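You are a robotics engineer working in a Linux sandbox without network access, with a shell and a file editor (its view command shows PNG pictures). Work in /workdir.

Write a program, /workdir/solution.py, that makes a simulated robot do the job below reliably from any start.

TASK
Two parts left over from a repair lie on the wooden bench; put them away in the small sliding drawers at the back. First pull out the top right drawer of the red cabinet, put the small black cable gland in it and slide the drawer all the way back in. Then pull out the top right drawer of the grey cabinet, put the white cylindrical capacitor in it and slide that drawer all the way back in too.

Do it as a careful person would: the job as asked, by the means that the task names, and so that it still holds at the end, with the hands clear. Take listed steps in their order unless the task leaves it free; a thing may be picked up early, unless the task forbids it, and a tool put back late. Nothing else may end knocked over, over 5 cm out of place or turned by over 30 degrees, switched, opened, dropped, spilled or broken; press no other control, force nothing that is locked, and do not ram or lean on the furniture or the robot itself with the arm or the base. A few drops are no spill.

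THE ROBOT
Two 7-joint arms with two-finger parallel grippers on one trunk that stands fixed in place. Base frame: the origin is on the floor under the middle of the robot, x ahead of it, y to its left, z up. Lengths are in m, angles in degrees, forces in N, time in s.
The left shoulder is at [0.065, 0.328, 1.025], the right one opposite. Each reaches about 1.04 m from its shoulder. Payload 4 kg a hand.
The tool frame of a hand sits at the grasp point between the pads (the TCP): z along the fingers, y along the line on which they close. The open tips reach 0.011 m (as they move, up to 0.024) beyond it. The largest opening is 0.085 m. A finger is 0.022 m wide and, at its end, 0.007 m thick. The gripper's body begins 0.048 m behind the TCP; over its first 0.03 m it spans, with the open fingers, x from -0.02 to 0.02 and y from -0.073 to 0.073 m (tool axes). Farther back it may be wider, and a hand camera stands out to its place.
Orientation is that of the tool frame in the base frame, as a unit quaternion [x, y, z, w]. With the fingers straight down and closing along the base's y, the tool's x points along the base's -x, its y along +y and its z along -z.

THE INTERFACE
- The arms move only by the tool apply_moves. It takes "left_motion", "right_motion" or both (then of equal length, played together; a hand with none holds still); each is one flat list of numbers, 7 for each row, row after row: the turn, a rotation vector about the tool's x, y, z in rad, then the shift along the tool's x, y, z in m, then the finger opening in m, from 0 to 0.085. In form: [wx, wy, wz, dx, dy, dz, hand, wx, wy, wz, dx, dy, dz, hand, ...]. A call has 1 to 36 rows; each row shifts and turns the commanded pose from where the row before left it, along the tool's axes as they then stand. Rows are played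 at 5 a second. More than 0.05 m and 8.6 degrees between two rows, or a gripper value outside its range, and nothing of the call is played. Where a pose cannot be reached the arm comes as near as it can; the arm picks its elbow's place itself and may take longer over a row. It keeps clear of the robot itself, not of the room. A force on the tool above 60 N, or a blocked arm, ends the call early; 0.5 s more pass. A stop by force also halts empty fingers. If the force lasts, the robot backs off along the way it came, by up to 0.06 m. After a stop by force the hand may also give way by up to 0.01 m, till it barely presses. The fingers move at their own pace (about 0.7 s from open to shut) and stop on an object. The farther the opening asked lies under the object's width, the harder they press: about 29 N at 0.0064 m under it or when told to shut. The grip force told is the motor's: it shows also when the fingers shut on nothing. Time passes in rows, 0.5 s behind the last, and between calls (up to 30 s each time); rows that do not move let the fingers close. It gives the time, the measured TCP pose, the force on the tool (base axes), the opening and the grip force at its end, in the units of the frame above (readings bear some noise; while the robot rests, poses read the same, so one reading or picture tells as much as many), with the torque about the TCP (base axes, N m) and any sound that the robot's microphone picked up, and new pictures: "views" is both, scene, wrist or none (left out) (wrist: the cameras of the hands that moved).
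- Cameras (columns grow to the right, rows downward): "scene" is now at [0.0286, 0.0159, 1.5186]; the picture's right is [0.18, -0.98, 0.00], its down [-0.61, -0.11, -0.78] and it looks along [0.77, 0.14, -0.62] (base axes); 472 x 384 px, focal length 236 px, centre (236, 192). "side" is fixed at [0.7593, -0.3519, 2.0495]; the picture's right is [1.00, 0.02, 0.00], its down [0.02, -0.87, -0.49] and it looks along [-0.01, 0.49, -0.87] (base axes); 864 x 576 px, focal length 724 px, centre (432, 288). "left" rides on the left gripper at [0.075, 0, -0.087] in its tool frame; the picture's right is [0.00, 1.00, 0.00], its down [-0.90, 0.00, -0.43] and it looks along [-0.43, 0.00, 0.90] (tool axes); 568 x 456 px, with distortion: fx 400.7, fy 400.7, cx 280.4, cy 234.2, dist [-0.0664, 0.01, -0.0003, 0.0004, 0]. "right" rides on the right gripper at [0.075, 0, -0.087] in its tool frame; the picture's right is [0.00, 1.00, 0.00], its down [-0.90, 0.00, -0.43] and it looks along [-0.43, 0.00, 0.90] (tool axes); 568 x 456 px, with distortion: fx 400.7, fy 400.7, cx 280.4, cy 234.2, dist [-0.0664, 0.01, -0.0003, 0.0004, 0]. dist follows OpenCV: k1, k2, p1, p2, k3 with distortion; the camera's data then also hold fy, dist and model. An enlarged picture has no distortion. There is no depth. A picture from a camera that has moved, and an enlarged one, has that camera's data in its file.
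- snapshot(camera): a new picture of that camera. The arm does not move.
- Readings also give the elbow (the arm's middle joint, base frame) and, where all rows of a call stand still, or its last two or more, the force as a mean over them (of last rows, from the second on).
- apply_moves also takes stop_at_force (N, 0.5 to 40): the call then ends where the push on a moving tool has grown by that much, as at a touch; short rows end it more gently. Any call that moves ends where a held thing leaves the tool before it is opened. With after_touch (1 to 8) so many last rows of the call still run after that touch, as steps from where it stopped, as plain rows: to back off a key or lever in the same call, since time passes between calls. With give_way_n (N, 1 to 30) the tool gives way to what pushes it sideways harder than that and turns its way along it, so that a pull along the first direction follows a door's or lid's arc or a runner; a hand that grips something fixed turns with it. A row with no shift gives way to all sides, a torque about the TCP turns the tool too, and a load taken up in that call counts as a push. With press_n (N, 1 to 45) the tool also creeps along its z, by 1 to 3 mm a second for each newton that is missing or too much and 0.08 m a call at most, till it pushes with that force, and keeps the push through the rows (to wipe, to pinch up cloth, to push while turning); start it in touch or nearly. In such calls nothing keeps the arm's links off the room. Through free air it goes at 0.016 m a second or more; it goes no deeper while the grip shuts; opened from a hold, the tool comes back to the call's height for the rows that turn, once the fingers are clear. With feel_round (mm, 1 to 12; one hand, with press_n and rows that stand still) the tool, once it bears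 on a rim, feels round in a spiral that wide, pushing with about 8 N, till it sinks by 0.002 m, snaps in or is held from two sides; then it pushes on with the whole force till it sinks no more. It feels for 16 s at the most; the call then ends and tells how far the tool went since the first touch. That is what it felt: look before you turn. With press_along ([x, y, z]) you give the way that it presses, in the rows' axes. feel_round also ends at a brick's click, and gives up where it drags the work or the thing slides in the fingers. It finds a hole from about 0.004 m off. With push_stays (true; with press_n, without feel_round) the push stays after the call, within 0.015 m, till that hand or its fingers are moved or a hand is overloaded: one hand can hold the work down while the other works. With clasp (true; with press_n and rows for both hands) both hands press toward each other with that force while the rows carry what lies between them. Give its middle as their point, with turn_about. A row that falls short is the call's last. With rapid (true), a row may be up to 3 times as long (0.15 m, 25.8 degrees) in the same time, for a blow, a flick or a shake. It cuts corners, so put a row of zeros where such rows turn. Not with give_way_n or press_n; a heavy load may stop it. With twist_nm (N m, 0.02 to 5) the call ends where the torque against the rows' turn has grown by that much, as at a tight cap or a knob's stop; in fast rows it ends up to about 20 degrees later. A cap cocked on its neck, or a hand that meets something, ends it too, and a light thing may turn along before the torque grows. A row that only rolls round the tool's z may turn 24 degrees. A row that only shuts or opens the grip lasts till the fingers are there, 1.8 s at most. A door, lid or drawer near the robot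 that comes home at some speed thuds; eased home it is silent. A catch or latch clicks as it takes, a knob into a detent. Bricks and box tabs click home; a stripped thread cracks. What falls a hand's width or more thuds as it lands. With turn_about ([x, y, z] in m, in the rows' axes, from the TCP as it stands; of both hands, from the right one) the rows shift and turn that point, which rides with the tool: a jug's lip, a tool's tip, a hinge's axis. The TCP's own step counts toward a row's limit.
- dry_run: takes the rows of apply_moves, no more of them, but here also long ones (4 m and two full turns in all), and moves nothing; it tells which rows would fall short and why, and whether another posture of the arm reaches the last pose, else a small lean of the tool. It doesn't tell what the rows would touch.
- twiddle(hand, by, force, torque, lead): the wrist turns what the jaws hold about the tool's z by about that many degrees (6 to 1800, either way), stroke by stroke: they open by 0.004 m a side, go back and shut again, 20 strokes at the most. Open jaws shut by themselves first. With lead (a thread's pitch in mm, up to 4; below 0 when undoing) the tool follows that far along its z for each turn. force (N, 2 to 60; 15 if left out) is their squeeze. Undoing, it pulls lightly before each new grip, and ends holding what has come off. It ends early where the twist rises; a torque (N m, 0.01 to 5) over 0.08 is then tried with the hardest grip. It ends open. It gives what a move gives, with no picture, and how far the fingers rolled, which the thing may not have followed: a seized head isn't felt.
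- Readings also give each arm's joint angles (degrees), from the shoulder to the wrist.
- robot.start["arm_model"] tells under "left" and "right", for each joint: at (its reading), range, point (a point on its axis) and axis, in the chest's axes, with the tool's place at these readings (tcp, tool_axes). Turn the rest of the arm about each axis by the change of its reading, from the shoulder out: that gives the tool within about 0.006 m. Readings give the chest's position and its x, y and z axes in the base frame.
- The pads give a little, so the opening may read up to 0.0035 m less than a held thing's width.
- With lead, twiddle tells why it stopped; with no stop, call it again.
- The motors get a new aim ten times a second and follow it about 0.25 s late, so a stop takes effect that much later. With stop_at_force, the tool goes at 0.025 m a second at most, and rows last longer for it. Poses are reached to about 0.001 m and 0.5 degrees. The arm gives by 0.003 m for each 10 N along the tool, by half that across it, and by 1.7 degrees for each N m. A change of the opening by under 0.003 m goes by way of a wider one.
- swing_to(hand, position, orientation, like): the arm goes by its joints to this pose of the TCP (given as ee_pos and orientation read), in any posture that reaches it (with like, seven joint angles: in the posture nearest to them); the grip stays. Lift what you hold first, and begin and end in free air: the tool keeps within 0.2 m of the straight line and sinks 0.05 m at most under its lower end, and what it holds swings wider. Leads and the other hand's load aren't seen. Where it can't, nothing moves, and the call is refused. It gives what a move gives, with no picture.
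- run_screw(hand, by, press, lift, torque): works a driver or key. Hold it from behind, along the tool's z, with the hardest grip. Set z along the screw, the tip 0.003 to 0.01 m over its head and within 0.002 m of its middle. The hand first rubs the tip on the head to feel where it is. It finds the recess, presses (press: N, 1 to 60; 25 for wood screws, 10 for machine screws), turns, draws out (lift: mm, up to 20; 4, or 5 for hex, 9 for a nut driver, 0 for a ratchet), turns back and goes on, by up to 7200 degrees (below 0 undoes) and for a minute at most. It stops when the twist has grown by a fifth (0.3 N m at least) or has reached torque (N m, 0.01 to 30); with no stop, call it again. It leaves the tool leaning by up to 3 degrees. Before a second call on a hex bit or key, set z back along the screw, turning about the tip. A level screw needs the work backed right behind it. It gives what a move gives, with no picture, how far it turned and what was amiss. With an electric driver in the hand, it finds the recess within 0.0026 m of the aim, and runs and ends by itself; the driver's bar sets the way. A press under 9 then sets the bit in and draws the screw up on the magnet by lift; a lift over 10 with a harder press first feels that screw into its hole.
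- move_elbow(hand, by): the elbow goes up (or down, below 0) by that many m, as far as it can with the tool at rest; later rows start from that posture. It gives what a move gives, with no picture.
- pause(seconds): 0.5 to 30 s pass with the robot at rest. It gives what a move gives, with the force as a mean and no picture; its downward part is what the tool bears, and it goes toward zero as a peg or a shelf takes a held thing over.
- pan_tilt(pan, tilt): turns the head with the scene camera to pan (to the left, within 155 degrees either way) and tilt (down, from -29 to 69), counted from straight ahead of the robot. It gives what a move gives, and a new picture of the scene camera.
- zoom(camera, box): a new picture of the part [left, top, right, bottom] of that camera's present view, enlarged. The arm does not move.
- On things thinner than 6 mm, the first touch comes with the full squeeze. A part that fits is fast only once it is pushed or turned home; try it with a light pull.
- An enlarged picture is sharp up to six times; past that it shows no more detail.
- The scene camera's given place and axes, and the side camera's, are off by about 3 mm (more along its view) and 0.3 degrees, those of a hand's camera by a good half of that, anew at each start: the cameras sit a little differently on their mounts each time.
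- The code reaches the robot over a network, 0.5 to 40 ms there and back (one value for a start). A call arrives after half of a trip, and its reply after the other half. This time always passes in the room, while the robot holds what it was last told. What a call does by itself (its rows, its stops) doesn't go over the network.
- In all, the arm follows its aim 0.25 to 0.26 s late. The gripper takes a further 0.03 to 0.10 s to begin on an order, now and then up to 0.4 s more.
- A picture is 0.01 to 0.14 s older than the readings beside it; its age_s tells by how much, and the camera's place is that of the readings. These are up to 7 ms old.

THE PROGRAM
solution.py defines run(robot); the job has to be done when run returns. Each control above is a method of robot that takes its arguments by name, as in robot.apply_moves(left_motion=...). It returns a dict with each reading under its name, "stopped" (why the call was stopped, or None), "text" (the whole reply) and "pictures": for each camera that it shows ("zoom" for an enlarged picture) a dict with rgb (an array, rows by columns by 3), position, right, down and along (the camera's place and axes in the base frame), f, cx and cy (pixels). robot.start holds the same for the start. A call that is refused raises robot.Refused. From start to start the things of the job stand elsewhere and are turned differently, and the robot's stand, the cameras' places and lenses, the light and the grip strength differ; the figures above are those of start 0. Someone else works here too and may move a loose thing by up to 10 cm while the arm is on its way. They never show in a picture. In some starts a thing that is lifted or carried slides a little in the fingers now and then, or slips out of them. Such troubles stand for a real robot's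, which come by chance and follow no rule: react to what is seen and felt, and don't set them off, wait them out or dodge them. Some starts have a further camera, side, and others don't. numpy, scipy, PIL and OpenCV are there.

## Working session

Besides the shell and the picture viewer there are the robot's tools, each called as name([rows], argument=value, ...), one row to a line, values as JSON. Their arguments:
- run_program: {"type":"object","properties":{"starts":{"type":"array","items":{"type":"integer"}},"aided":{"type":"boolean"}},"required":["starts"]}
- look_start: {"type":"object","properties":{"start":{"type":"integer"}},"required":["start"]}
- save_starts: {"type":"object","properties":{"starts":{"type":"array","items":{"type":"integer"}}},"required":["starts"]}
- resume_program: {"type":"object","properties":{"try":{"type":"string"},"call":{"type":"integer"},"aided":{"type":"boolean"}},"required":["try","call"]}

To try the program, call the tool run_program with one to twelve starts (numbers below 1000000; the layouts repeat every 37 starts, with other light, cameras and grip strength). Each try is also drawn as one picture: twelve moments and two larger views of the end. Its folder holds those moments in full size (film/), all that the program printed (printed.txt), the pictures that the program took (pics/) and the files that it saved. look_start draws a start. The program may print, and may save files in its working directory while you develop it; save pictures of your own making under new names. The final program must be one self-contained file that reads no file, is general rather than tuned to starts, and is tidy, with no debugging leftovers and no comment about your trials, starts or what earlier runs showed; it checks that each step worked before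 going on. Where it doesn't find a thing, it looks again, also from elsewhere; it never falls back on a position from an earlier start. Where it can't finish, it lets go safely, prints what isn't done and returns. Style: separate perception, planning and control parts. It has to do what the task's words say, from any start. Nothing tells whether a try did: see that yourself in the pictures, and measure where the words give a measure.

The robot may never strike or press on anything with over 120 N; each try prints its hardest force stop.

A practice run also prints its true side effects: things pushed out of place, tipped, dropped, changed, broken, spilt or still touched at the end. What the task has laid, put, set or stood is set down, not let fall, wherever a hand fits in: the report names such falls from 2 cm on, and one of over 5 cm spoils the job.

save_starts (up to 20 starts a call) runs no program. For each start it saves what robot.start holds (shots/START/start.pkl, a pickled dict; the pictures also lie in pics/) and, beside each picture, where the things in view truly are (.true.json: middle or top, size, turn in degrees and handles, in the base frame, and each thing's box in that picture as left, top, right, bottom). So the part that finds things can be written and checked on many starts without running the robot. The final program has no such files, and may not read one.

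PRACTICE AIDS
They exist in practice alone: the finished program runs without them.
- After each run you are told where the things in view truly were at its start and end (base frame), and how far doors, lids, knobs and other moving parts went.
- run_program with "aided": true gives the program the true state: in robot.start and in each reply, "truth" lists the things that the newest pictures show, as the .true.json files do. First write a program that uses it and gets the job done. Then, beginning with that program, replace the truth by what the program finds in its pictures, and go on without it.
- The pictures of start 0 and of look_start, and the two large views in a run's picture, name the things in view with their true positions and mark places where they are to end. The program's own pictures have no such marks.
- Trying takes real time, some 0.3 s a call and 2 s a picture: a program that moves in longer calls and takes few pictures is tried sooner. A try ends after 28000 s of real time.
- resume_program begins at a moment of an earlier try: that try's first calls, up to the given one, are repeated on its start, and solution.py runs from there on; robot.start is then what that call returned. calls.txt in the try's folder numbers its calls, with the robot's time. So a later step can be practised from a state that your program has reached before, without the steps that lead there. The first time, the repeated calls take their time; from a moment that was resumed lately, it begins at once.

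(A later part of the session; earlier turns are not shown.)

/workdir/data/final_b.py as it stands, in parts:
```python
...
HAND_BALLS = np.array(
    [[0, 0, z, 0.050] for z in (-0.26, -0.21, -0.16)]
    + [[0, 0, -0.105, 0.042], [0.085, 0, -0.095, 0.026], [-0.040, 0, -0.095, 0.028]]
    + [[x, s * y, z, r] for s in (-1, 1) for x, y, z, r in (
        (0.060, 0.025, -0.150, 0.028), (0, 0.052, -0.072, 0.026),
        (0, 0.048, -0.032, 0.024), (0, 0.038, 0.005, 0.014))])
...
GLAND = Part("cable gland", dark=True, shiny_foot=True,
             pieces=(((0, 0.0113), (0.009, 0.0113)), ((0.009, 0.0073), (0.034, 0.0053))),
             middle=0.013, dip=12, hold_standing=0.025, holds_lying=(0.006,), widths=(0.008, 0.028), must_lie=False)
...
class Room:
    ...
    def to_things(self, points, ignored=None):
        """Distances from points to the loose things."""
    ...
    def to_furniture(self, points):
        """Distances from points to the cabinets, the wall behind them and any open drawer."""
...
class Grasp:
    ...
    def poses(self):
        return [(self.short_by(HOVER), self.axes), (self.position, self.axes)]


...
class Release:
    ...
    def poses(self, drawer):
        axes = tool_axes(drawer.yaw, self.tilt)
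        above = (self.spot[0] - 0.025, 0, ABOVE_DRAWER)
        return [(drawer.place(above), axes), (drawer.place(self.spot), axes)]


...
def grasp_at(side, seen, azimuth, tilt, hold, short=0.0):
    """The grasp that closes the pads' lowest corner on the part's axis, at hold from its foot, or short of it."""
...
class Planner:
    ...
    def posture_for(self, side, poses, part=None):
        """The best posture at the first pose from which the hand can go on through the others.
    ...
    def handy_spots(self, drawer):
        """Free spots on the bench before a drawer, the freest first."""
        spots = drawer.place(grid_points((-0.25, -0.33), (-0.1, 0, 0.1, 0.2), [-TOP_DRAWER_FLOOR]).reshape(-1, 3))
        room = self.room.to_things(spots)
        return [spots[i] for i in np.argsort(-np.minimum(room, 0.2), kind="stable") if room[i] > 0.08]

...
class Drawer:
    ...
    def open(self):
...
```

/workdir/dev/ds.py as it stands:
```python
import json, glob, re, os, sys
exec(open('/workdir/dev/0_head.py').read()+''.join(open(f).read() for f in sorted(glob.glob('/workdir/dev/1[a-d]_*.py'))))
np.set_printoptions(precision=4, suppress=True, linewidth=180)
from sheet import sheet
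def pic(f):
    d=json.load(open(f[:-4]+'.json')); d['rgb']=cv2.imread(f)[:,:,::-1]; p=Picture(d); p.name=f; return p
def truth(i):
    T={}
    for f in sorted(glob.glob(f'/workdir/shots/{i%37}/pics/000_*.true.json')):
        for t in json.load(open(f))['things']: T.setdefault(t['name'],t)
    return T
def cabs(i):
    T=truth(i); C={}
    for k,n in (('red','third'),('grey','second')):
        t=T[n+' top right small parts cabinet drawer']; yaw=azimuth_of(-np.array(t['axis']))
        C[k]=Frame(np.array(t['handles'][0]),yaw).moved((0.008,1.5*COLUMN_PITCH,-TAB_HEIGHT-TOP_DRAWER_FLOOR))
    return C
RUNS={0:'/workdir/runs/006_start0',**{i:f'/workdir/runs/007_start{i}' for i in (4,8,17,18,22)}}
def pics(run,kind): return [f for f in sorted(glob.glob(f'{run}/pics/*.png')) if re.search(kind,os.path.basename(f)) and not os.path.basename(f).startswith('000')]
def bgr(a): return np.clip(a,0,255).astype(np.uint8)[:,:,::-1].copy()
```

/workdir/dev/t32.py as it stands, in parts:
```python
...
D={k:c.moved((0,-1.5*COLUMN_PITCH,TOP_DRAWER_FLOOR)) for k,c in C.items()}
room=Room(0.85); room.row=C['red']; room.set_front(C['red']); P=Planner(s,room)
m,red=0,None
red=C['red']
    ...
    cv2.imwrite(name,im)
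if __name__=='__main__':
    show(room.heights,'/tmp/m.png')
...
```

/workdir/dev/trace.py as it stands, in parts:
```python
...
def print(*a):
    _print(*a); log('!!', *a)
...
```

View /tmp/m.png

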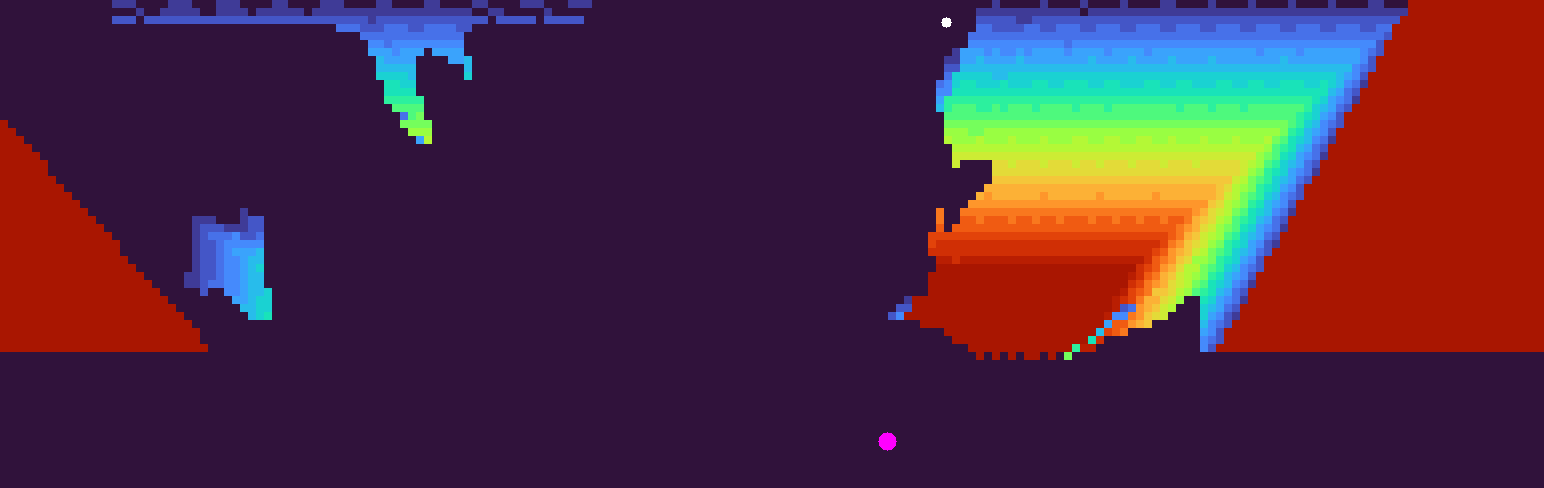

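```bash
cd /workdir/dev; cat > t34.py <<'EOF'
exec(open('t32.py').read().split("if __name__")[0])
spots=P.handy_spots(D['red'])
arm=P.arms['right']
def hand_clear(g):
    out=[]
    for i,(p,a) in enumerate(g.poses()):
        c=p+HAND_BALLS[:,:3]@a.T; r=HAND_BALLS[:,3]
        out.append(((room.to_furniture(c)-r).min(),(room.to_things(c,GLAND)-r).min(),((c[:,2]-room.level-r)[:-1][[i for i in range(13) if i!=9]]).min()))
    return np.min(out,0)
for tilt in (-45,-35,-25,15,35,45,55,62,70,78):
  for turn in range(0,360,15):
    for short in (0,.006):
        g=replace(grasp_at('right',seen,red.yaw+turn,tilt,GLAND.middle,short*np.sign(tilt)),slanted=True)
        h=hand_clear(g)
        if h[0]>-0.004:
            o=P.posture_for('right',g.poses(),GLAND)
            print(tilt,turn,short,'furn %.3f things %.3f bench %.3f'%tuple(h),'across %.2f'%abs(g.held.axis[1]),o and round(o[0],1))
EOF
time python3 t34.py
```

```text
Frame(origin=array([ 0.6715, -0.6858,  0.85  ]), yaw=-45.0) [-0.0002, -0.0001, 1.0247]
0 [-0.029  -0.272   0.0097] 93.0 1.0
-45 165 0 furn 0.002 things -0.030 bench 0.007 across 0.93 None
-45 165 0.006 furn 0.007 things -0.031 bench 0.007 across 0.93 None
-45 180 0 furn 0.010 things -0.034 bench 0.007 across 0.98 None
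-45 180 0.006 furn 0.013 things -0.034 bench 0.007 across 0.98 None
-45 195 0 furn 0.002 things -0.034 bench 0.007 across 0.96 None
-45 195 0.006 furn 0.007 things -0.038 bench 0.007 across 0.96 None
-35 165 0.006 furn 0.001 things -0.028 bench 0.030 across 0.93 None
-35 180 0 furn 0.008 things -0.034 bench 0.030 across 0.98 None
-35 180 0.006 furn 0.011 things -0.034 bench 0.030 across 0.98 None
-35 195 0.006 furn 0.001 things -0.034 bench 0.030 across 0.96 None
45 0 0 furn -0.002 things -0.032 bench 0.025 across 0.98 None
45 0 0.006 furn 0.004 things -0.034 bench 0.025 across 0.98 None
45 15 0 furn -0.002 things -0.034 bench 0.025 across 0.96 None
45 15 0.006 furn 0.003 things -0.038 bench 0.025 across 0.96 None
45 345 0 furn -0.002 things -0.030 bench 0.025 across 0.93 None
45 345 0.006 furn 0.003 things -0.031 bench 0.025 across 0.93 None
55 0 0 furn 0.012 things -0.053 bench 0.018 across 0.98 None
55 0 0.006 furn 0.016 things -0.053 bench 0.018 across 0.98 None
55 15 0 furn 0.007 things -0.056 bench 0.018 across 0.96 None
55 15 0.006 furn 0.009 things -0.056 bench 0.018 across 0.96 None
55 30 0.006 furn -0.002 things -0.052 bench 0.018 across 0.87 None
55 330 0.006 furn -0.002 things -0.024 bench 0.018 across 0.82 None
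55 345 0 furn 0.007 things -0.032 bench 0.018 across 0.93 None
55 345 0.006 furn 0.009 things -0.032 bench 0.018 across 0.93 None
62 0 0 furn 0.013 things -0.053 bench 0.004 across 0.98 None
62 0 0.006 furn 0.017 things -0.053 bench 0.004 across 0.98 None
62 15 0 furn 0.008 things -0.056 bench 0.004 across 0.96 None
62 15 0.006 furn 0.011 things -0.056 bench 0.004 across 0.96 None
62 30 0 furn -0.003 things -0.056 bench 0.004 across 0.87 None
62 30 0.006 furn 0.002 things -0.056 bench 0.004 across 0.87 None
62 330 0 furn -0.003 things -0.026 bench 0.004 across 0.82 None
62 330 0.006 furn 0.002 things -0.026 bench 0.004 across 0.82 None
62 345 0 furn 0.008 things -0.032 bench 0.004 across 0.93 None
62 345 0.006 furn 0.011 things -0.032 bench 0.004 across 0.93 None
70 0 0 furn 0.015 things -0.053 bench -0.012 across 0.98 None
70 0 0.006 furn 0.019 things -0.056 bench -0.012 across 0.98 None
70 15 0 furn 0.010 things -0.056 bench -0.012 across 0.96 None
70 15 0.006 furn 0.013 things -0.056 bench -0.012 across 0.96 None
70 30 0 furn 0.001 things -0.056 bench -0.012 across 0.87 None
70 30 0.006 furn 0.006 things -0.056 bench -0.012 across 0.87 None
70 330 0 furn 0.001 things -0.032 bench -0.012 across 0.82 None
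70 330 0.006 furn 0.006 things -0.032 bench -0.012 across 0.82 None
70 345 0 furn 0.010 things -0.032 bench -0.012 across 0.93 None
70 345 0.006 furn 0.013 things -0.032 bench -0.012 across 0.93 None
78 0 0 furn 0.017 things -0.056 bench -0.028 across 0.98 None
78 0 0.006 furn 0.021 things -0.056 bench -0.028 across 0.98 None
78 15 0 furn 0.012 things -0.056 bench -0.028 across 0.96 None
78 15 0.006 furn 0.014 things -0.056 bench -0.028 across 0.96 None
78 30 0 furn 0.005 things -0.056 bench -0.028 across 0.87 None
78 30 0.006 furn 0.010 things -0.056 bench -0.028 across 0.87 None
78 45 0.006 furn -0.003 things -0.056 bench -0.028 across 0.73 None
78 315 0.006 furn -0.003 things -0.023 bench -0.028 across 0.65 None
78 330 0 furn 0.005 things -0.032 bench -0.028 across 0.82 None
78 330 0.006 furn 0.010 things -0.032 bench -0.028 across 0.82 None
78 345 0 furn 0.012 things -0.032 bench -0.028 across 0.93 None
78 345 0.006 furn 0.014 things -0.032 bench -0.028 across 0.93 None
real	0m4.305s
user	0m4.208s
sys	0m0.277s
```

run_program(starts=[89,90,91,92,93,94,95,96,97,98,99,100])

```text
start 89: the program ran to its end; ended at 339 s after 137 calls; force stops 0; side effects: none; picture: runs/025_start89/film.png
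truly, at the start (base frame, m): third top right small parts cabinet drawer middle [0.842, 0.551, 1.098], slid to 0.0 (shut 0.0, open 0.125); cable gland middle [0.368, 0.47, 0.867], turned -123.0 degrees; second top right small parts cabinet drawer middle [0.538, 0.855, 1.098], slid to 0.0 (shut 0.0, open 0.125); capacitor middle [0.516, 0.352, 0.881], turned -123.0 degrees; returned pump middle [0.632, 0.131, 0.99], turned -25.0 degrees
truly, at the end (base frame, m): third top right small parts cabinet drawer middle [0.842, 0.551, 1.098], slid to -0.0 (shut 0.0, open 0.125); cable gland middle [0.873, 0.554, 1.09], turned 12.0 degrees; third top right small parts cabinet drawer inside top [0.843, 0.552, 1.081], turned -45.0 degrees; second top right small parts cabinet drawer middle [0.538, 0.855, 1.098], slid to -0.0 (shut 0.0, open 0.125); capacitor middle [0.529, 0.846, 1.096], turned 135.0 degrees; second top right small parts cabinet drawer inside top [0.539, 0.856, 1.081], turned -45.0 degrees; top right small parts cabinet drawer middle [0.234, 1.159, 1.098], slid to 0.0 (shut 0.0, open 0.125); wire brush middle [-0.092, 0.827, 0.87], turned 40.0 degrees; top third small parts cabinet drawer middle [0.165, 1.228, 1.098], slid to 0.0 (shut 0.0, open 0.125); cross screwdriver middle [-0.177, 0.884, 0.865], turned 50.0 degrees; top second small parts cabinet drawer middle [0.096, 1.296, 1.098], slid to 0.0 (shut 0.0, open 0.125); second top left small parts cabinet drawer middle [0.332, 1.061, 1.098], slid to 0.0 (shut 0.0, open 0.125); second right small parts cabinet drawer middle [0.234, 1.159, 1.025], slid to 0.0 (shut 0.0, open 0.125); second third small parts cabinet drawer middle [0.165, 1.228, 1.025], slid to 0.0 (shut 0.0, open 0.125)
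truly, parts that move: third top right small parts cabinet drawer slides from 0 (shut) to 125 (open) mm: 0 at the start, 0 to 124.8 on the way, -0 at the end; second top right small parts cabinet drawer slides from 0 (shut) to 125 (open) mm: 0 at the start, 0 to 124.8 on the way, -0 at the end; third top left small parts cabinet drawer slides from 0 (shut) to 125 (open) mm: 0 at the start, 0 to 0 on the way, 0 at the end; third top second small parts cabinet drawer slides from 0 (shut) to 125 (open) mm: 0 at the start, 0 to 0 on the way, 0 at the end; third second left small parts cabinet drawer slides from 0 (shut) to 125 (open) mm: 0 at the start, 0 to 0 on the way, 0 at the end; third second second small parts cabinet drawer slides from 0 (shut) to 125 (open) mm: 0 at the start, 0 to 0 on the way, 0 at the end; second second right small parts cabinet drawer slides from 0 (shut) to 125 (open) mm: 0 at the start, 0 to 0 on the way, 0 at the end; second top third small parts cabinet drawer slides from 0 (shut) to 125 (open) mm: 0 at the start, 0 to 0 on the way, 0 at the end
Both parts are put away, and both drawers are shut.

start 90: the program ran to its end; ended at 340 s after 141 calls; force stops 0; side effects: none; picture: runs/025_start90/film.png
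truly, at the start (base frame, m): third top right small parts cabinet drawer middle [0.985, -0.255, 1.098], slid to 0.0 (shut 0.0, open 0.125); cable gland middle [0.515, 0.135, 0.867], turned 172.0 degrees; second top right small parts cabinet drawer middle [0.985, 0.175, 1.098], slid to 0.0 (shut 0.0, open 0.125); capacitor middle [0.493, -0.238, 0.881], turned -9.0 degrees; returned pump middle [0.54, -0.404, 0.99], turned -70.0 degrees; returned pump middle [0.508, -0.547, 0.99], turned -105.0 degrees; ear defenders middle [0.716, 0.35, 0.891], turned -90.0 degrees; wire brush middle [0.52, 0.6, 0.87], turned -5.0 degrees; safety goggles middle [0.75, -0.45, 0.887], turned -80.0 degrees
truly, at the end (base frame, m): third top right small parts cabinet drawer middle [0.985, -0.255, 1.098], slid to -0.0 (shut 0.0, open 0.125); cable gland middle [0.99, -0.256, 1.098], turned 118.0 degrees; third top right small parts cabinet drawer inside top [0.987, -0.255, 1.081], turned -90.0 degrees; second top right small parts cabinet drawer middle [0.985, 0.175, 1.098], slid to -0.0 (shut 0.0, open 0.125); capacitor middle [0.97, 0.179, 1.096], turned 85.0 degrees; second top right small parts cabinet drawer inside top [0.987, 0.175, 1.081], turned -90.0 degrees
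truly, parts that move: third top right small parts cabinet drawer slides from 0 (shut) to 125 (open) mm: 0 at the start, 0 to 124.8 on the way, -0 at the end; second top right small parts cabinet drawer slides from 0 (shut) to 125 (open) mm: 0 at the start, 0 to 124.8 on the way, -0 at the end; third top third small parts cabinet drawer slides from 0 (shut) to 125 (open) mm: 0 at the start, 0 to 0 on the way, 0 at the end; third second right small parts cabinet drawer slides from 0 (shut) to 125 (open) mm: 0 at the start, 0 to 0 on the way, 0 at the end; fourth top left small parts cabinet drawer slides from 0 (shut) to 125 (open) mm: 0 at the start, 0 to 0 on the way, 0 at the end; third second third small parts cabinet drawer slides from 0 (shut) to 125 (open) mm: 0 at the start, 0 to 0 on the way, 0 at the end; third top second small parts cabinet drawer slides from 0 (shut) to 125 (open) mm: 0 at the start, 0 to 0 on the way, 0 at the end; fourth second left small parts cabinet drawer slides from 0 (shut) to 125 (open) mm: 0 at the start, 0 to 0 on the way, 0 at the end
Both parts are put away, and both drawers are shut.

start 91: the program ran to its end; ended at 570 s after 228 calls; force stops 0; side effects: none; picture: runs/025_start91/film.png
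truly, at the start (base frame, m): third top right small parts cabinet drawer middle [0.835, -0.155, 1.098], slid to 0.0 (shut 0.0, open 0.125); cable gland middle [0.556, 0.179, 0.867], turned -13.0 degrees; second top right small parts cabinet drawer middle [0.835, 0.275, 1.098], slid to 0.0 (shut 0.0, open 0.125); capacitor middle [0.368, -0.065, 0.881], turned 68.0 degrees; returned pump middle [0.39, -0.304, 0.99], turned -70.0 degrees; returned pump middle [0.358, -0.447, 0.99], turned -105.0 degrees; safety goggles middle [0.6, -0.35, 0.887], turned -80.0 degrees; ear defenders middle [0.63, 0.511, 0.891], turned -90.0 degrees; oil can middle [0.55, -0.57, 0.943], turned -90.0 degrees; wire brush middle [0.37, 0.7, 0.87], turned -5.0 degrees
truly, at the end (base frame, m): third top right small parts cabinet drawer middle [0.835, -0.155, 1.098], slid to -0.0 (shut 0.0, open 0.125); cable gland middle [0.816, -0.155, 1.098], turned -92.0 degrees; third top right small parts cabinet drawer inside top [0.837, -0.155, 1.081], turned -90.0 degrees; second top right small parts cabinet drawer middle [0.835, 0.275, 1.098], slid to -0.0 (shut 0.0, open 0.125); capacitor middle [0.818, 0.284, 1.095], turned 91.0 degrees; second top right small parts cabinet drawer inside top [0.837, 0.275, 1.081], turned -90.0 degrees
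truly, parts that move: third top right small parts cabinet drawer slides from 0 (shut) to 125 (open) mm: 0 at the start, 0 to 124.6 on the way, -0 at the end; second top right small parts cabinet drawer slides from 0 (shut) to 125 (open) mm: 0 at the start, 0 to 124.8 on the way, -0 at the end; second top second small parts cabinet drawer slides from 0 (shut) to 125 (open) mm: 0 at the start, 0 to 0 on the way, 0 at the end; second top third small parts cabinet drawer slides from 0 (shut) to 125 (open) mm: 0 at the start, 0 to 0 on the way, 0 at the end; fourth top second small parts cabinet drawer slides from 0 (shut) to 125 (open) mm: 0 at the start, 0 to 0 on the way, 0 at the end; fourth top left small parts cabinet drawer slides from 0 (shut) to 125 (open) mm: 0 at the start, 0 to 0 on the way, 0 at the end; fourth top third small parts cabinet drawer slides from 0 (shut) to 125 (open) mm: 0 at the start, 0 to 0 on the way, 0 at the end; fourth second second small parts cabinet drawer slides from 0 (shut) to 125 (open) mm: 0 at the start, 0 to 0 on the way, 0 at the end
Trying again: the cable gland slipped out of the fingers.
Trying again: the left hand did not get there: stopped in row 9 (left hand): the held thing left the tool; the commanded pose is now the measured one.
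Both parts are put away, and both drawers are shut.

start 92: the program ran to its end; ended at 333 s after 142 calls; force stops 0; side effects: none; picture: runs/025_start92/film.png
truly, at the start (base frame, m): third top right small parts cabinet drawer middle [0.842, 0.551, 1.098], slid to 0.0 (shut 0.0, open 0.125); cable gland middle [0.25, 0.33, 0.867], turned -123.0 degrees; third top right small parts cabinet drawer inside top [0.843, 0.552, 1.081], turned -45.0 degrees; second top right small parts cabinet drawer middle [0.538, 0.855, 1.098], slid to 0.0 (shut 0.0, open 0.125); capacitor middle [0.486, 0.249, 0.881], turned 179.0 degrees; returned pump middle [0.632, 0.131, 0.99], turned -25.0 degrees
truly, at the end (base frame, m): third top right small parts cabinet drawer middle [0.842, 0.551, 1.098], slid to -0.0 (shut 0.0, open 0.125); cable gland middle [0.836, 0.545, 1.098], turned 134.0 degrees; third top right small parts cabinet drawer inside top [0.843, 0.552, 1.081], turned -45.0 degrees; second top right small parts cabinet drawer middle [0.538, 0.855, 1.098], slid to -0.0 (shut 0.0, open 0.125); capacitor middle [0.528, 0.845, 1.096], turned -44.0 degrees; second top right small parts cabinet drawer inside top [0.539, 0.856, 1.081], turned -45.0 degrees; top right small parts cabinet drawer middle [0.234, 1.159, 1.098], slid to 0.0 (shut 0.0, open 0.125); wire brush middle [-0.092, 0.827, 0.87], turned 40.0 degrees; top third small parts cabinet drawer middle [0.165, 1.228, 1.098], slid to 0.0 (shut 0.0, open 0.125); cross screwdriver middle [-0.177, 0.884, 0.865], turned 50.0 degrees; top second small parts cabinet drawer middle [0.096, 1.296, 1.098], slid to 0.0 (shut 0.0, open 0.125); second top left small parts cabinet drawer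 middle [0.332, 1.061, 1.098], slid to 0.0 (shut 0.0, open 0.125); second right small parts cabinet drawer middle [0.234, 1.159, 1.025], slid to 0.0 (shut 0.0, open 0.125); second third small parts cabinet drawer middle [0.165, 1.228, 1.025], slid to 0.0 (shut 0.0, open 0.125)
truly, parts that move: third top right small parts cabinet drawer slides from 0 (shut) to 125 (open) mm: 0 at the start, 0 to 124.8 on the way, -0 at the end; second top right small parts cabinet drawer slides from 0 (shut) to 125 (open) mm: 0 at the start, 0 to 124.8 on the way, -0 at the end; third top left small parts cabinet drawer slides from 0 (shut) to 125 (open) mm: 0 at the start, 0 to 0 on the way, 0 at the end; third top second small parts cabinet drawer slides from 0 (shut) to 125 (open) mm: 0 at the start, 0 to 0 on the way, 0 at the end; third second left small parts cabinet drawer slides from 0 (shut) to 125 (open) mm: 0 at the start, 0 to 0 on the way, 0 at the end; third second second small parts cabinet drawer slides from 0 (shut) to 125 (open) mm: 0 at the start, 0 to 0 on the way, 0 at the end; second second right small parts cabinet drawer slides from 0 (shut) to 125 (open) mm: 0 at the start, 0 to 0 on the way, 0 at the end; third top third small parts cabinet drawer slides from 0 (shut) to 125 (open) mm: 0 at the start, 0 to 0 on the way, 0 at the end
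Both parts are put away, and both drawers are shut.

start 93: the program ran to its end; ended at 344 s after 138 calls; force stops 0; side effects: none; picture: runs/025_start93/film.png
truly, at the start (base frame, m): third top right small parts cabinet drawer middle [0.877, 0.516, 1.098], slid to 0.0 (shut 0.0, open 0.125); cable gland middle [0.412, 0.448, 0.867], turned -95.0 degrees; second top right small parts cabinet drawer middle [0.573, 0.82, 1.098], slid to 0.0 (shut 0.0, open 0.125); capacitor middle [0.477, 0.255, 0.881], turned 77.0 degrees; second top right small parts cabinet drawer inside top [0.574, 0.821, 1.081], turned -45.0 degrees; returned pump middle [0.667, 0.096, 0.99], turned -25.0 degrees
truly, at the end (base frame, m): third top right small parts cabinet drawer middle [0.877, 0.516, 1.098], slid to -0.0 (shut 0.0, open 0.125); cable gland middle [0.874, 0.513, 1.098], turned -161.0 degrees; second top right small parts cabinet drawer middle [0.573, 0.82, 1.098], slid to -0.0 (shut 0.0, open 0.125); capacitor middle [0.566, 0.801, 1.096], turned 139.0 degrees; second top right small parts cabinet drawer inside top [0.574, 0.821, 1.081], turned -45.0 degrees; top third small parts cabinet drawer middle [0.2, 1.192, 1.098], slid to 0.0 (shut 0.0, open 0.125); top right small parts cabinet drawer middle [0.269, 1.124, 1.098], slid to 0.0 (shut 0.0, open 0.125); wire brush middle [-0.057, 0.792, 0.87], turned 40.0 degrees; top second small parts cabinet drawer middle [0.132, 1.261, 1.098], slid to 0.0 (shut 0.0, open 0.125); cross screwdriver middle [-0.141, 0.849, 0.865], turned 50.0 degrees; second third small parts cabinet drawer middle [0.2, 1.192, 1.025], slid to 0.0 (shut 0.0, open 0.125); second right small parts cabinet drawer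 middle [0.269, 1.124, 1.025], slid to 0.0 (shut 0.0, open 0.125)
truly, parts that move: third top right small parts cabinet drawer slides from 0 (shut) to 125 (open) mm: 0 at the start, 0 to 124.8 on the way, -0 at the end; second top right small parts cabinet drawer slides from 0 (shut) to 125 (open) mm: 0 at the start, 0 to 124.8 on the way, -0 at the end; third top left small parts cabinet drawer slides from 0 (shut) to 125 (open) mm: 0 at the start, 0 to 0 on the way, 0 at the end; third top second small parts cabinet drawer slides from 0 (shut) to 125 (open) mm: 0 at the start, 0 to 0 on the way, 0 at the end; third second left small parts cabinet drawer slides from 0 (shut) to 125 (open) mm: 0 at the start, 0 to 0 on the way, 0 at the end; second second right small parts cabinet drawer slides from 0 (shut) to 125 (open) mm: 0 at the start, 0 to 0 on the way, 0 at the end; second top third small parts cabinet drawer slides from 0 (shut) to 125 (open) mm: 0 at the start, 0 to 0 on the way, 0 at the end; third second second small parts cabinet drawer slides from 0 (shut) to 125 (open) mm: 0 at the start, 0 to 0 on the way, 0 at the end
Both parts are put away, and both drawers are shut.

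start 94: the program ran to its end; ended at 820 s after 308 calls; force stops 0; side effects: none; picture: runs/025_start94/film.png
truly, at the start (base frame, m): third top right small parts cabinet drawer middle [0.912, 0.551, 1.098], slid to 0.0 (shut 0.0, open 0.125); cable gland middle [0.372, 0.431, 0.867], turned -156.0 degrees; second top right small parts cabinet drawer middle [0.608, 0.855, 1.098], slid to 0.0 (shut 0.0, open 0.125); capacitor middle [0.673, 0.348, 0.881], turned 53.0 degrees; returned pump middle [0.702, 0.131, 0.99], turned -25.0 degrees
truly, at the end (base frame, m): third top right small parts cabinet drawer middle [0.912, 0.551, 1.098], slid to -0.0 (shut 0.0, open 0.125); cable gland middle [0.921, 0.557, 1.09], turned 109.0 degrees; second top right small parts cabinet drawer middle [0.608, 0.855, 1.098], slid to -0.0 (shut 0.0, open 0.125); capacitor middle [0.605, 0.849, 1.096], turned -43.0 degrees; second top right small parts cabinet drawer inside top [0.61, 0.856, 1.081], turned -45.0 degrees; wire brush middle [-0.021, 0.827, 0.87], turned 40.0 degrees; cross screwdriver middle [-0.106, 0.884, 0.865], turned 50.0 degrees; spanner middle [-0.177, 0.955, 0.854], turned 35.0 degrees
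truly, parts that move: third top right small parts cabinet drawer slides from 0 (shut) to 125 (open) mm: 0 at the start, 0 to 124.8 on the way, -0 at the end; second top right small parts cabinet drawer slides from 0 (shut) to 125 (open) mm: 0 at the start, 0 to 124.8 on the way, -0 at the end; second top third small parts cabinet drawer slides from 0 (shut) to 125 (open) mm: 0 at the start, 0 to 0 on the way, 0 at the end; second top second small parts cabinet drawer slides from 0 (shut) to 125 (open) mm: 0 at the start, 0 to 0 on the way, 0 at the end; second top left small parts cabinet drawer slides from 0 (shut) to 125 (open) mm: 0 at the start, 0 to 0 on the way, 0 at the end; second second third small parts cabinet drawer slides from 0 (shut) to 125 (open) mm: 0 at the start, 0 to 0 on the way, 0 at the end; second second second small parts cabinet drawer slides from 0 (shut) to 125 (open) mm: 0 at the start, 0 to 0 on the way, 0 at the end; second second right small parts cabinet drawer slides from 0 (shut) to 125 (open) mm: 0 at the start, 0 to 0 on the way, 0 at the end
Trying again: the cable gland slipped out of the fingers.
Trying again: the left hand did not get there: stopped in row 9 (left hand): the held thing left the tool; the commanded pose is now the measured one.
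Trying again: the cable gland slipped out of the fingers.
Trying again: the capacitor slipped out of the fingers.
Both parts are put away, and both drawers are shut.

start 95: the program ran to its end; ended at 580 s after 227 calls; force stops 0; side effects: none; picture: runs/025_start95/film.png
truly, at the start (base frame, m): third top right small parts cabinet drawer middle [0.985, -0.255, 1.098], slid to 0.0 (shut 0.0, open 0.125); cable gland middle [0.649, 0.027, 0.867], turned -120.0 degrees; third top right small parts cabinet drawer inside top [0.987, -0.255, 1.081], turned -90.0 degrees; second top right small parts cabinet drawer middle [0.985, 0.175, 1.098], slid to 0.0 (shut 0.0, open 0.125); capacitor middle [0.699, -0.11, 0.881], turned -87.0 degrees; returned pump middle [0.54, -0.404, 0.99], turned -70.0 degrees; returned pump middle [0.508, -0.547, 0.99], turned -105.0 degrees; wire brush middle [0.52, 0.6, 0.87], turned -5.0 degrees; ear defenders middle [0.741, 0.35, 0.891], turned -90.0 degrees; safety goggles middle [0.75, -0.45, 0.887], turned -80.0 degrees
truly, at the end (base frame, m): third top right small parts cabinet drawer middle [0.985, -0.255, 1.098], slid to -0.0 (shut 0.0, open 0.125); cable gland middle [0.993, -0.246, 1.09], turned 14.0 degrees; second top right small parts cabinet drawer middle [0.985, 0.175, 1.098], slid to -0.0 (shut 0.0, open 0.125); capacitor middle [0.964, 0.178, 1.096], turned -84.0 degrees; second top right small parts cabinet drawer inside top [0.987, 0.175, 1.081], turned -90.0 degrees
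truly, parts that move: third top right small parts cabinet drawer slides from 0 (shut) to 125 (open) mm: 0 at the start, 0 to 124.8 on the way, -0 at the end; second top right small parts cabinet drawer slides from 0 (shut) to 125 (open) mm: 0 at the start, 0 to 124.8 on the way, -0 at the end; third top third small parts cabinet drawer slides from 0 (shut) to 125 (open) mm: 0 at the start, 0 to 0 on the way, 0 at the end; fourth top left small parts cabinet drawer slides from 0 (shut) to 125 (open) mm: 0 at the start, 0 to 0 on the way, 0 at the end; third second right small parts cabinet drawer slides from 0 (shut) to 125 (open) mm: 0 at the start, 0 to 0 on the way, 0 at the end; third second third small parts cabinet drawer slides from 0 (shut) to 125 (open) mm: 0 at the start, 0 to 0 on the way, 0 at the end; third top second small parts cabinet drawer slides from 0 (shut) to 125 (open) mm: 0 at the start, 0 to 0 on the way, 0 at the end; fourth second left small parts cabinet drawer slides from 0 (shut) to 125 (open) mm: 0 at the start, 0 to 0 on the way, 0 at the end
Trying again: the cable gland slipped out of the fingers.
Trying again: the right hand did not get there: stopped in row 8 (right hand): the held thing left the tool; the commanded pose is now the measured one.
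Both parts are put away, and both drawers are shut.

start 96: the program ran to its end; ended at 447 s after 187 calls; force stops 0; side effects: none; picture: runs/025_start96/film.png
truly, at the start (base frame, m): third top right small parts cabinet drawer middle [0.785, -0.305, 1.098], slid to 0.0 (shut 0.0, open 0.125); cable gland middle [0.466, -0.053, 0.867], turned 145.0 degrees; third top right small parts cabinet drawer inside top [0.787, -0.305, 1.081], turned -90.0 degrees; second top right small parts cabinet drawer middle [0.785, 0.125, 1.098], slid to 0.0 (shut 0.0, open 0.125); capacitor middle [0.209, -0.18, 0.881], turned -70.0 degrees; second top right small parts cabinet drawer inside top [0.787, 0.125, 1.081], turned -90.0 degrees; returned pump middle [0.34, -0.454, 0.99], turned -70.0 degrees; ear defenders middle [0.58, 0.37, 0.891], turned -90.0 degrees; returned pump middle [0.308, -0.597, 0.99], turned -105.0 degrees; safety goggles middle [0.55, -0.5, 0.887], turned -80.0 degrees; wire brush middle [0.32, 0.55, 0.87], turned -5.0 degrees; second top second small parts cabinet drawer middle [0.785, 0.319, 1.098], slid to 0.0 (shut 0.0, open 0.125); second top left small parts cabinet drawer middle [0.785, 0.416, 1.098], slid to 0.0 (shut 0.0, open 0.125); cross screwdriver middle [0.3, 0.65, 0.865], turned 5.0 degrees; second second second small parts cabinet drawer middle [0.785, 0.319, 1.025], slid to 0.0 (shut 0.0, open 0.125); third second right small parts cabinet drawer middle [0.785, -0.305, 1.025], slid to 0.0 (shut 0.0, open 0.125)
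truly, at the end (base frame, m): third top right small parts cabinet drawer middle [0.785, -0.305, 1.098], slid to -0.0 (shut 0.0, open 0.125); cable gland middle [0.776, -0.306, 1.098], turned -167.0 degrees; third top right small parts cabinet drawer inside top [0.787, -0.305, 1.081], turned -90.0 degrees; second top right small parts cabinet drawer middle [0.785, 0.125, 1.098], slid to -0.0 (shut 0.0, open 0.125); capacitor middle [0.778, 0.124, 1.096], turned -90.0 degrees; second top right small parts cabinet drawer inside top [0.787, 0.125, 1.081], turned -90.0 degrees
truly, parts that move: third top right small parts cabinet drawer slides from 0 (shut) to 125 (open) mm: 0 at the start, 0 to 124.8 on the way, -0 at the end; second top right small parts cabinet drawer slides from 0 (shut) to 125 (open) mm: 0 at the start, 0 to 124.8 on the way, -0 at the end; second top second small parts cabinet drawer slides from 0 (shut) to 125 (open) mm: 0 at the start, 0 to 0 on the way, 0 at the end; second top left small parts cabinet drawer slides from 0 (shut) to 125 (open) mm: 0 at the start, 0 to 0 on the way, 0 at the end; second second second small parts cabinet drawer slides from 0 (shut) to 125 (open) mm: 0 at the start, 0 to 0 on the way, 0 at the end; third second right small parts cabinet drawer slides from 0 (shut) to 125 (open) mm: 0 at the start, 0 to 0 on the way, 0 at the end; fourth top left small parts cabinet drawer slides from 0 (shut) to 125 (open) mm: 0 at the start, 0 to 0 on the way, 0 at the end; third top third small parts cabinet drawer slides from 0 (shut) to 125 (open) mm: 0 at the start, 0 to 0 on the way, 0 at the end
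Trying again: the fingers missed the cable gland.
Both parts are put away, and both drawers are shut.

start 97: the program ran to its end; ended at 338 s after 142 calls; force stops 0; side effects: none; picture: runs/025_start97/film.png
truly, at the start (base frame, m): third top right small parts cabinet drawer middle [0.622, -0.842, 1.098], slid to 0.0 (shut 0.0, open 0.125); cable gland middle [0.469, -0.238, 0.867], turned -132.0 degrees; second top right small parts cabinet drawer middle [0.926, -0.538, 1.098], slid to 0.0 (shut 0.0, open 0.125); capacitor middle [0.293, -0.438, 0.881], turned -148.0 degrees; second top right small parts cabinet drawer inside top [0.927, -0.539, 1.081], turned -135.0 degrees; returned pump middle [0.202, -0.632, 0.99], turned -115.0 degrees
truly, at the end (base frame, m): third top right small parts cabinet drawer middle [0.622, -0.842, 1.098], slid to -0.0 (shut 0.0, open 0.125); cable gland middle [0.622, -0.842, 1.098], turned 129.0 degrees; second top right small parts cabinet drawer middle [0.926, -0.538, 1.098], slid to -0.0 (shut 0.0, open 0.125); capacitor middle [0.908, -0.53, 1.096], turned 53.0 degrees; second top right small parts cabinet drawer inside top [0.927, -0.539, 1.081], turned -135.0 degrees; returned pump middle [0.079, -0.71, 0.99], turned -150.0 degrees; oil can middle [0.128, -0.933, 0.943], turned -135.0 degrees
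truly, parts that move: third top right small parts cabinet drawer slides from 0 (shut) to 125 (open) mm: 0 at the start, 0 to 124.8 on the way, -0 at the end; second top right small parts cabinet drawer slides from 0 (shut) to 125 (open) mm: 0 at the start, 0 to 124.8 on the way, -0 at the end; third top third small parts cabinet drawer slides from 0 (shut) to 125 (open) mm: 0 at the start, 0 to 0 on the way, 0 at the end; third top second small parts cabinet drawer slides from 0 (shut) to 125 (open) mm: 0 at the start, 0 to 0 on the way, 0 at the end; third second third small parts cabinet drawer slides from 0 (shut) to 125 (open) mm: 0 at the start, 0 to 0 on the way, 0 at the end; third second right small parts cabinet drawer slides from 0 (shut) to 125 (open) mm: 0 at the start, 0 to 0 on the way, 0 at the end; third second second small parts cabinet drawer slides from 0 (shut) to 125 (open) mm: 0 at the start, 0 to 0 on the way, 0 at the end; fourth top left small parts cabinet drawer slides from 0 (shut) to 125 (open) mm: 0 at the start, 0 to 0 on the way, 0 at the end
Both parts are put away, and both drawers are shut.

start 98: the program ran to its end; ended at 362 s after 143 calls; force stops 0; side effects: none; picture: runs/025_start98/film.png
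truly, at the start (base frame, m): third top right small parts cabinet drawer middle [0.835, -0.255, 1.098], slid to 0.0 (shut 0.0, open 0.125); cable gland middle [0.355, -0.035, 0.867], turned 115.0 degrees; third top right small parts cabinet drawer inside top [0.837, -0.255, 1.081], turned -90.0 degrees; second top right small parts cabinet drawer middle [0.835, 0.175, 1.098], slid to 0.0 (shut 0.0, open 0.125); capacitor middle [0.31, -0.175, 0.881], turned -98.0 degrees; second top right small parts cabinet drawer inside top [0.837, 0.175, 1.081], turned -90.0 degrees; returned pump middle [0.39, -0.404, 0.99], turned -70.0 degrees; returned pump middle [0.358, -0.547, 0.99], turned -105.0 degrees; ear defenders middle [0.63, 0.387, 0.891], turned -90.0 degrees; safety goggles middle [0.6, -0.45, 0.887], turned -80.0 degrees; wire brush middle [0.37, 0.6, 0.87], turned -5.0 degrees
truly, at the end (base frame, m): third top right small parts cabinet drawer middle [0.835, -0.255, 1.098], slid to -0.0 (shut 0.0, open 0.125); cable gland middle [0.834, -0.255, 1.098], turned 116.0 degrees; third top right small parts cabinet drawer inside top [0.837, -0.255, 1.081], turned -90.0 degrees; second top right small parts cabinet drawer middle [0.835, 0.175, 1.098], slid to -0.0 (shut 0.0, open 0.125); capacitor middle [0.818, 0.177, 1.096], turned -88.0 degrees; second top right small parts cabinet drawer inside top [0.837, 0.175, 1.081], turned -90.0 degrees
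truly, parts that move: third top right small parts cabinet drawer slides from 0 (shut) to 125 (open) mm: 0 at the start, 0 to 124.8 on the way, -0 at the end; second top right small parts cabinet drawer slides from 0 (shut) to 125 (open) mm: 0 at the start, 0 to 124.8 on the way, -0 at the end; fourth top third small parts cabinet drawer slides from 0 (shut) to 125 (open) mm: 0 at the start, 0 to 0 on the way, 0 at the end; fourth top right small parts cabinet drawer slides from 0 (shut) to 125 (open) mm: 0 at the start, 0 to 0 on the way, 0 at the end; fourth top second small parts cabinet drawer slides from 0 (shut) to 125 (open) mm: 0 at the start, 0 to 0 on the way, 0 at the end; fourth second third small parts cabinet drawer slides from 0 (shut) to 125 (open) mm: 0 at the start, 0 to 0 on the way, 0 at the end; fourth second right small parts cabinet drawer slides from 0 (shut) to 125 (open) mm: 0 at the start, 0 to 0 on the way, 0 at the end; fourth second second small parts cabinet drawer slides from 0 (shut) to 125 (open) mm: 0 at the start, 0 to 0 on the way, 0 at the end
Both parts are put away, and both drawers are shut.

start 99: the program ran to its end; ended at 357 s after 151 calls; force stops 0; side effects: none; picture: runs/025_start99/film.png
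truly, at the start (base frame, m): third top right small parts cabinet drawer middle [0.785, -0.205, 1.098], slid to 0.0 (shut 0.0, open 0.125); cable gland middle [0.349, 0.029, 0.867], turned 107.0 degrees; third top right small parts cabinet drawer inside top [0.787, -0.205, 1.081], turned -90.0 degrees; second top right small parts cabinet drawer middle [0.785, 0.225, 1.098], slid to 0.0 (shut 0.0, open 0.125); capacitor middle [0.339, -0.091, 0.881], turned -159.0 degrees; second top right small parts cabinet drawer inside top [0.787, 0.225, 1.081], turned -90.0 degrees; returned pump middle [0.343, -0.355, 0.99], turned -76.0 degrees; returned pump middle [0.308, -0.497, 0.99], turned -105.0 degrees; ear defenders middle [0.54, 0.4, 0.891], turned -90.0 degrees; safety goggles middle [0.55, -0.4, 0.887], turned -80.0 degrees; wire brush middle [0.32, 0.65, 0.87], turned -5.0 degrees; oil can middle [0.5, -0.62, 0.943], turned -90.0 degrees; fourth top left small parts cabinet drawer middle [0.785, -0.344, 1.098], slid to 0.0 (shut 0.0, open 0.125); second top third small parts cabinet drawer middle [0.785, 0.322, 1.098], slid to 0.0 (shut 0.0, open 0.125); second top second small parts cabinet drawer middle [0.785, 0.419, 1.098], slid to 0.0 (shut 0.0, open 0.125); fourth second left small parts cabinet drawer middle [0.785, -0.344, 1.025], slid to 0.0 (shut 0.0, open 0.125)
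truly, at the end (base frame, m): third top right small parts cabinet drawer middle [0.785, -0.205, 1.098], slid to -0.0 (shut 0.0, open 0.125); cable gland middle [0.777, -0.206, 1.098], turned 148.0 degrees; second top right small parts cabinet drawer middle [0.785, 0.225, 1.098], slid to -0.0 (shut 0.0, open 0.125); capacitor middle [0.771, 0.232, 1.096], turned -94.0 degrees; second top right small parts cabinet drawer inside top [0.787, 0.225, 1.081], turned -90.0 degrees
truly, parts that move: third top right small parts cabinet drawer slides from 0 (shut) to 125 (open) mm: 0 at the start, 0 to 124.8 on the way, -0 at the end; second top right small parts cabinet drawer slides from 0 (shut) to 125 (open) mm: 0 at the start, 0 to 124.8 on the way, -0 at the end; fourth top left small parts cabinet drawer slides from 0 (shut) to 125 (open) mm: 0 at the start, 0 to 0 on the way, 0 at the end; second top third small parts cabinet drawer slides from 0 (shut) to 125 (open) mm: 0 at the start, 0 to 0 on the way, 0 at the end; second top second small parts cabinet drawer slides from 0 (shut) to 125 (open) mm: 0 at the start, 0 to 0 on the way, 0 at the end; fourth second left small parts cabinet drawer slides from 0 (shut) to 125 (open) mm: 0 at the start, 0 to 0 on the way, 0 at the end; fourth top second small parts cabinet drawer slides from 0 (shut) to 125 (open) mm: 0 at the start, 0 to 0 on the way, 0 at the end; fourth second second small parts cabinet drawer slides from 0 (shut) to 125 (open) mm: 0 at the start, 0 to 0 on the way, 0 at the end
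Both parts are put away, and both drawers are shut.

start 100: the program ran to its end; ended at 351 s after 147 calls; force stops 0; side effects: none; picture: runs/025_start100/film.png
truly, at the start (base frame, m): third top right small parts cabinet drawer middle [0.785, -0.205, 1.098], slid to 0.0 (shut 0.0, open 0.125); cable gland middle [0.38, 0.08, 0.867], turned -11.0 degrees; third top right small parts cabinet drawer inside top [0.786, -0.205, 1.081], turned -90.0 degrees; second top right small parts cabinet drawer middle [0.785, 0.225, 1.098], slid to 0.0 (shut 0.0, open 0.125); capacitor middle [0.337, -0.073, 0.881], turned -180.0 degrees; returned pump middle [0.343, -0.354, 0.99], turned -77.0 degrees; returned pump middle [0.308, -0.497, 0.99], turned -105.0 degrees; safety goggles middle [0.55, -0.4, 0.887], turned -80.0 degrees; ear defenders middle [0.615, 0.4, 0.891], turned -90.0 degrees; wire brush middle [0.32, 0.65, 0.87], turned -5.0 degrees; oil can middle [0.5, -0.62, 0.943], turned -90.0 degrees; fourth top left small parts cabinet drawer middle [0.785, -0.344, 1.098], slid to 0.0 (shut 0.0, open 0.125); second top third small parts cabinet drawer middle [0.785, 0.322, 1.098], slid to 0.0 (shut 0.0, open 0.125); second top second small parts cabinet drawer middle [0.785, 0.419, 1.098], slid to 0.0 (shut 0.0, open 0.125); fourth second left small parts cabinet drawer middle [0.785, -0.344, 1.025], slid to 0.0 (shut 0.0, open 0.125); second second third small parts cabinet drawer middle [0.785, 0.322, 1.025], slid to 0.0 (shut 0.0, open 0.125)
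truly, at the end (base frame, m): third top right small parts cabinet drawer middle [0.785, -0.205, 1.098], slid to -0.0 (shut 0.0, open 0.125); cable gland middle [0.779, -0.206, 1.098], turned -11.0 degrees; second top right small parts cabinet drawer middle [0.785, 0.225, 1.098], slid to -0.0 (shut 0.0, open 0.125); capacitor middle [0.775, 0.226, 1.096], turned 89.0 degrees; second top right small parts cabinet drawer inside top [0.787, 0.225, 1.081], turned -90.0 degrees
truly, parts that move: third top right small parts cabinet drawer slides from 0 (shut) to 125 (open) mm: 0 at the start, 0 to 124.8 on the way, -0 at the end; second top right small parts cabinet drawer slides from 0 (shut) to 125 (open) mm: 0 at the start, 0 to 124.8 on the way, -0 at the end; fourth top left small parts cabinet drawer slides from 0 (shut) to 125 (open) mm: 0 at the start, 0 to 0 on the way, 0 at the end; second top third small parts cabinet drawer slides from 0 (shut) to 125 (open) mm: 0 at the start, 0 to 0 on the way, 0 at the end; second top second small parts cabinet drawer slides from 0 (shut) to 125 (open) mm: 0 at the start, 0 to 0 on the way, 0 at the end; fourth second left small parts cabinet drawer slides from 0 (shut) to 125 (open) mm: 0 at the start, 0 to 0 on the way, 0 at the end; second second third small parts cabinet drawer slides from 0 (shut) to 125 (open) mm: 0 at the start, 0 to 0 on the way, 0 at the end; fourth top second small parts cabinet drawer slides from 0 (shut) to 125 (open) mm: 0 at the start, 0 to 0 on the way, 0 at the end
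Both parts are put away, and both drawers are shut.
```

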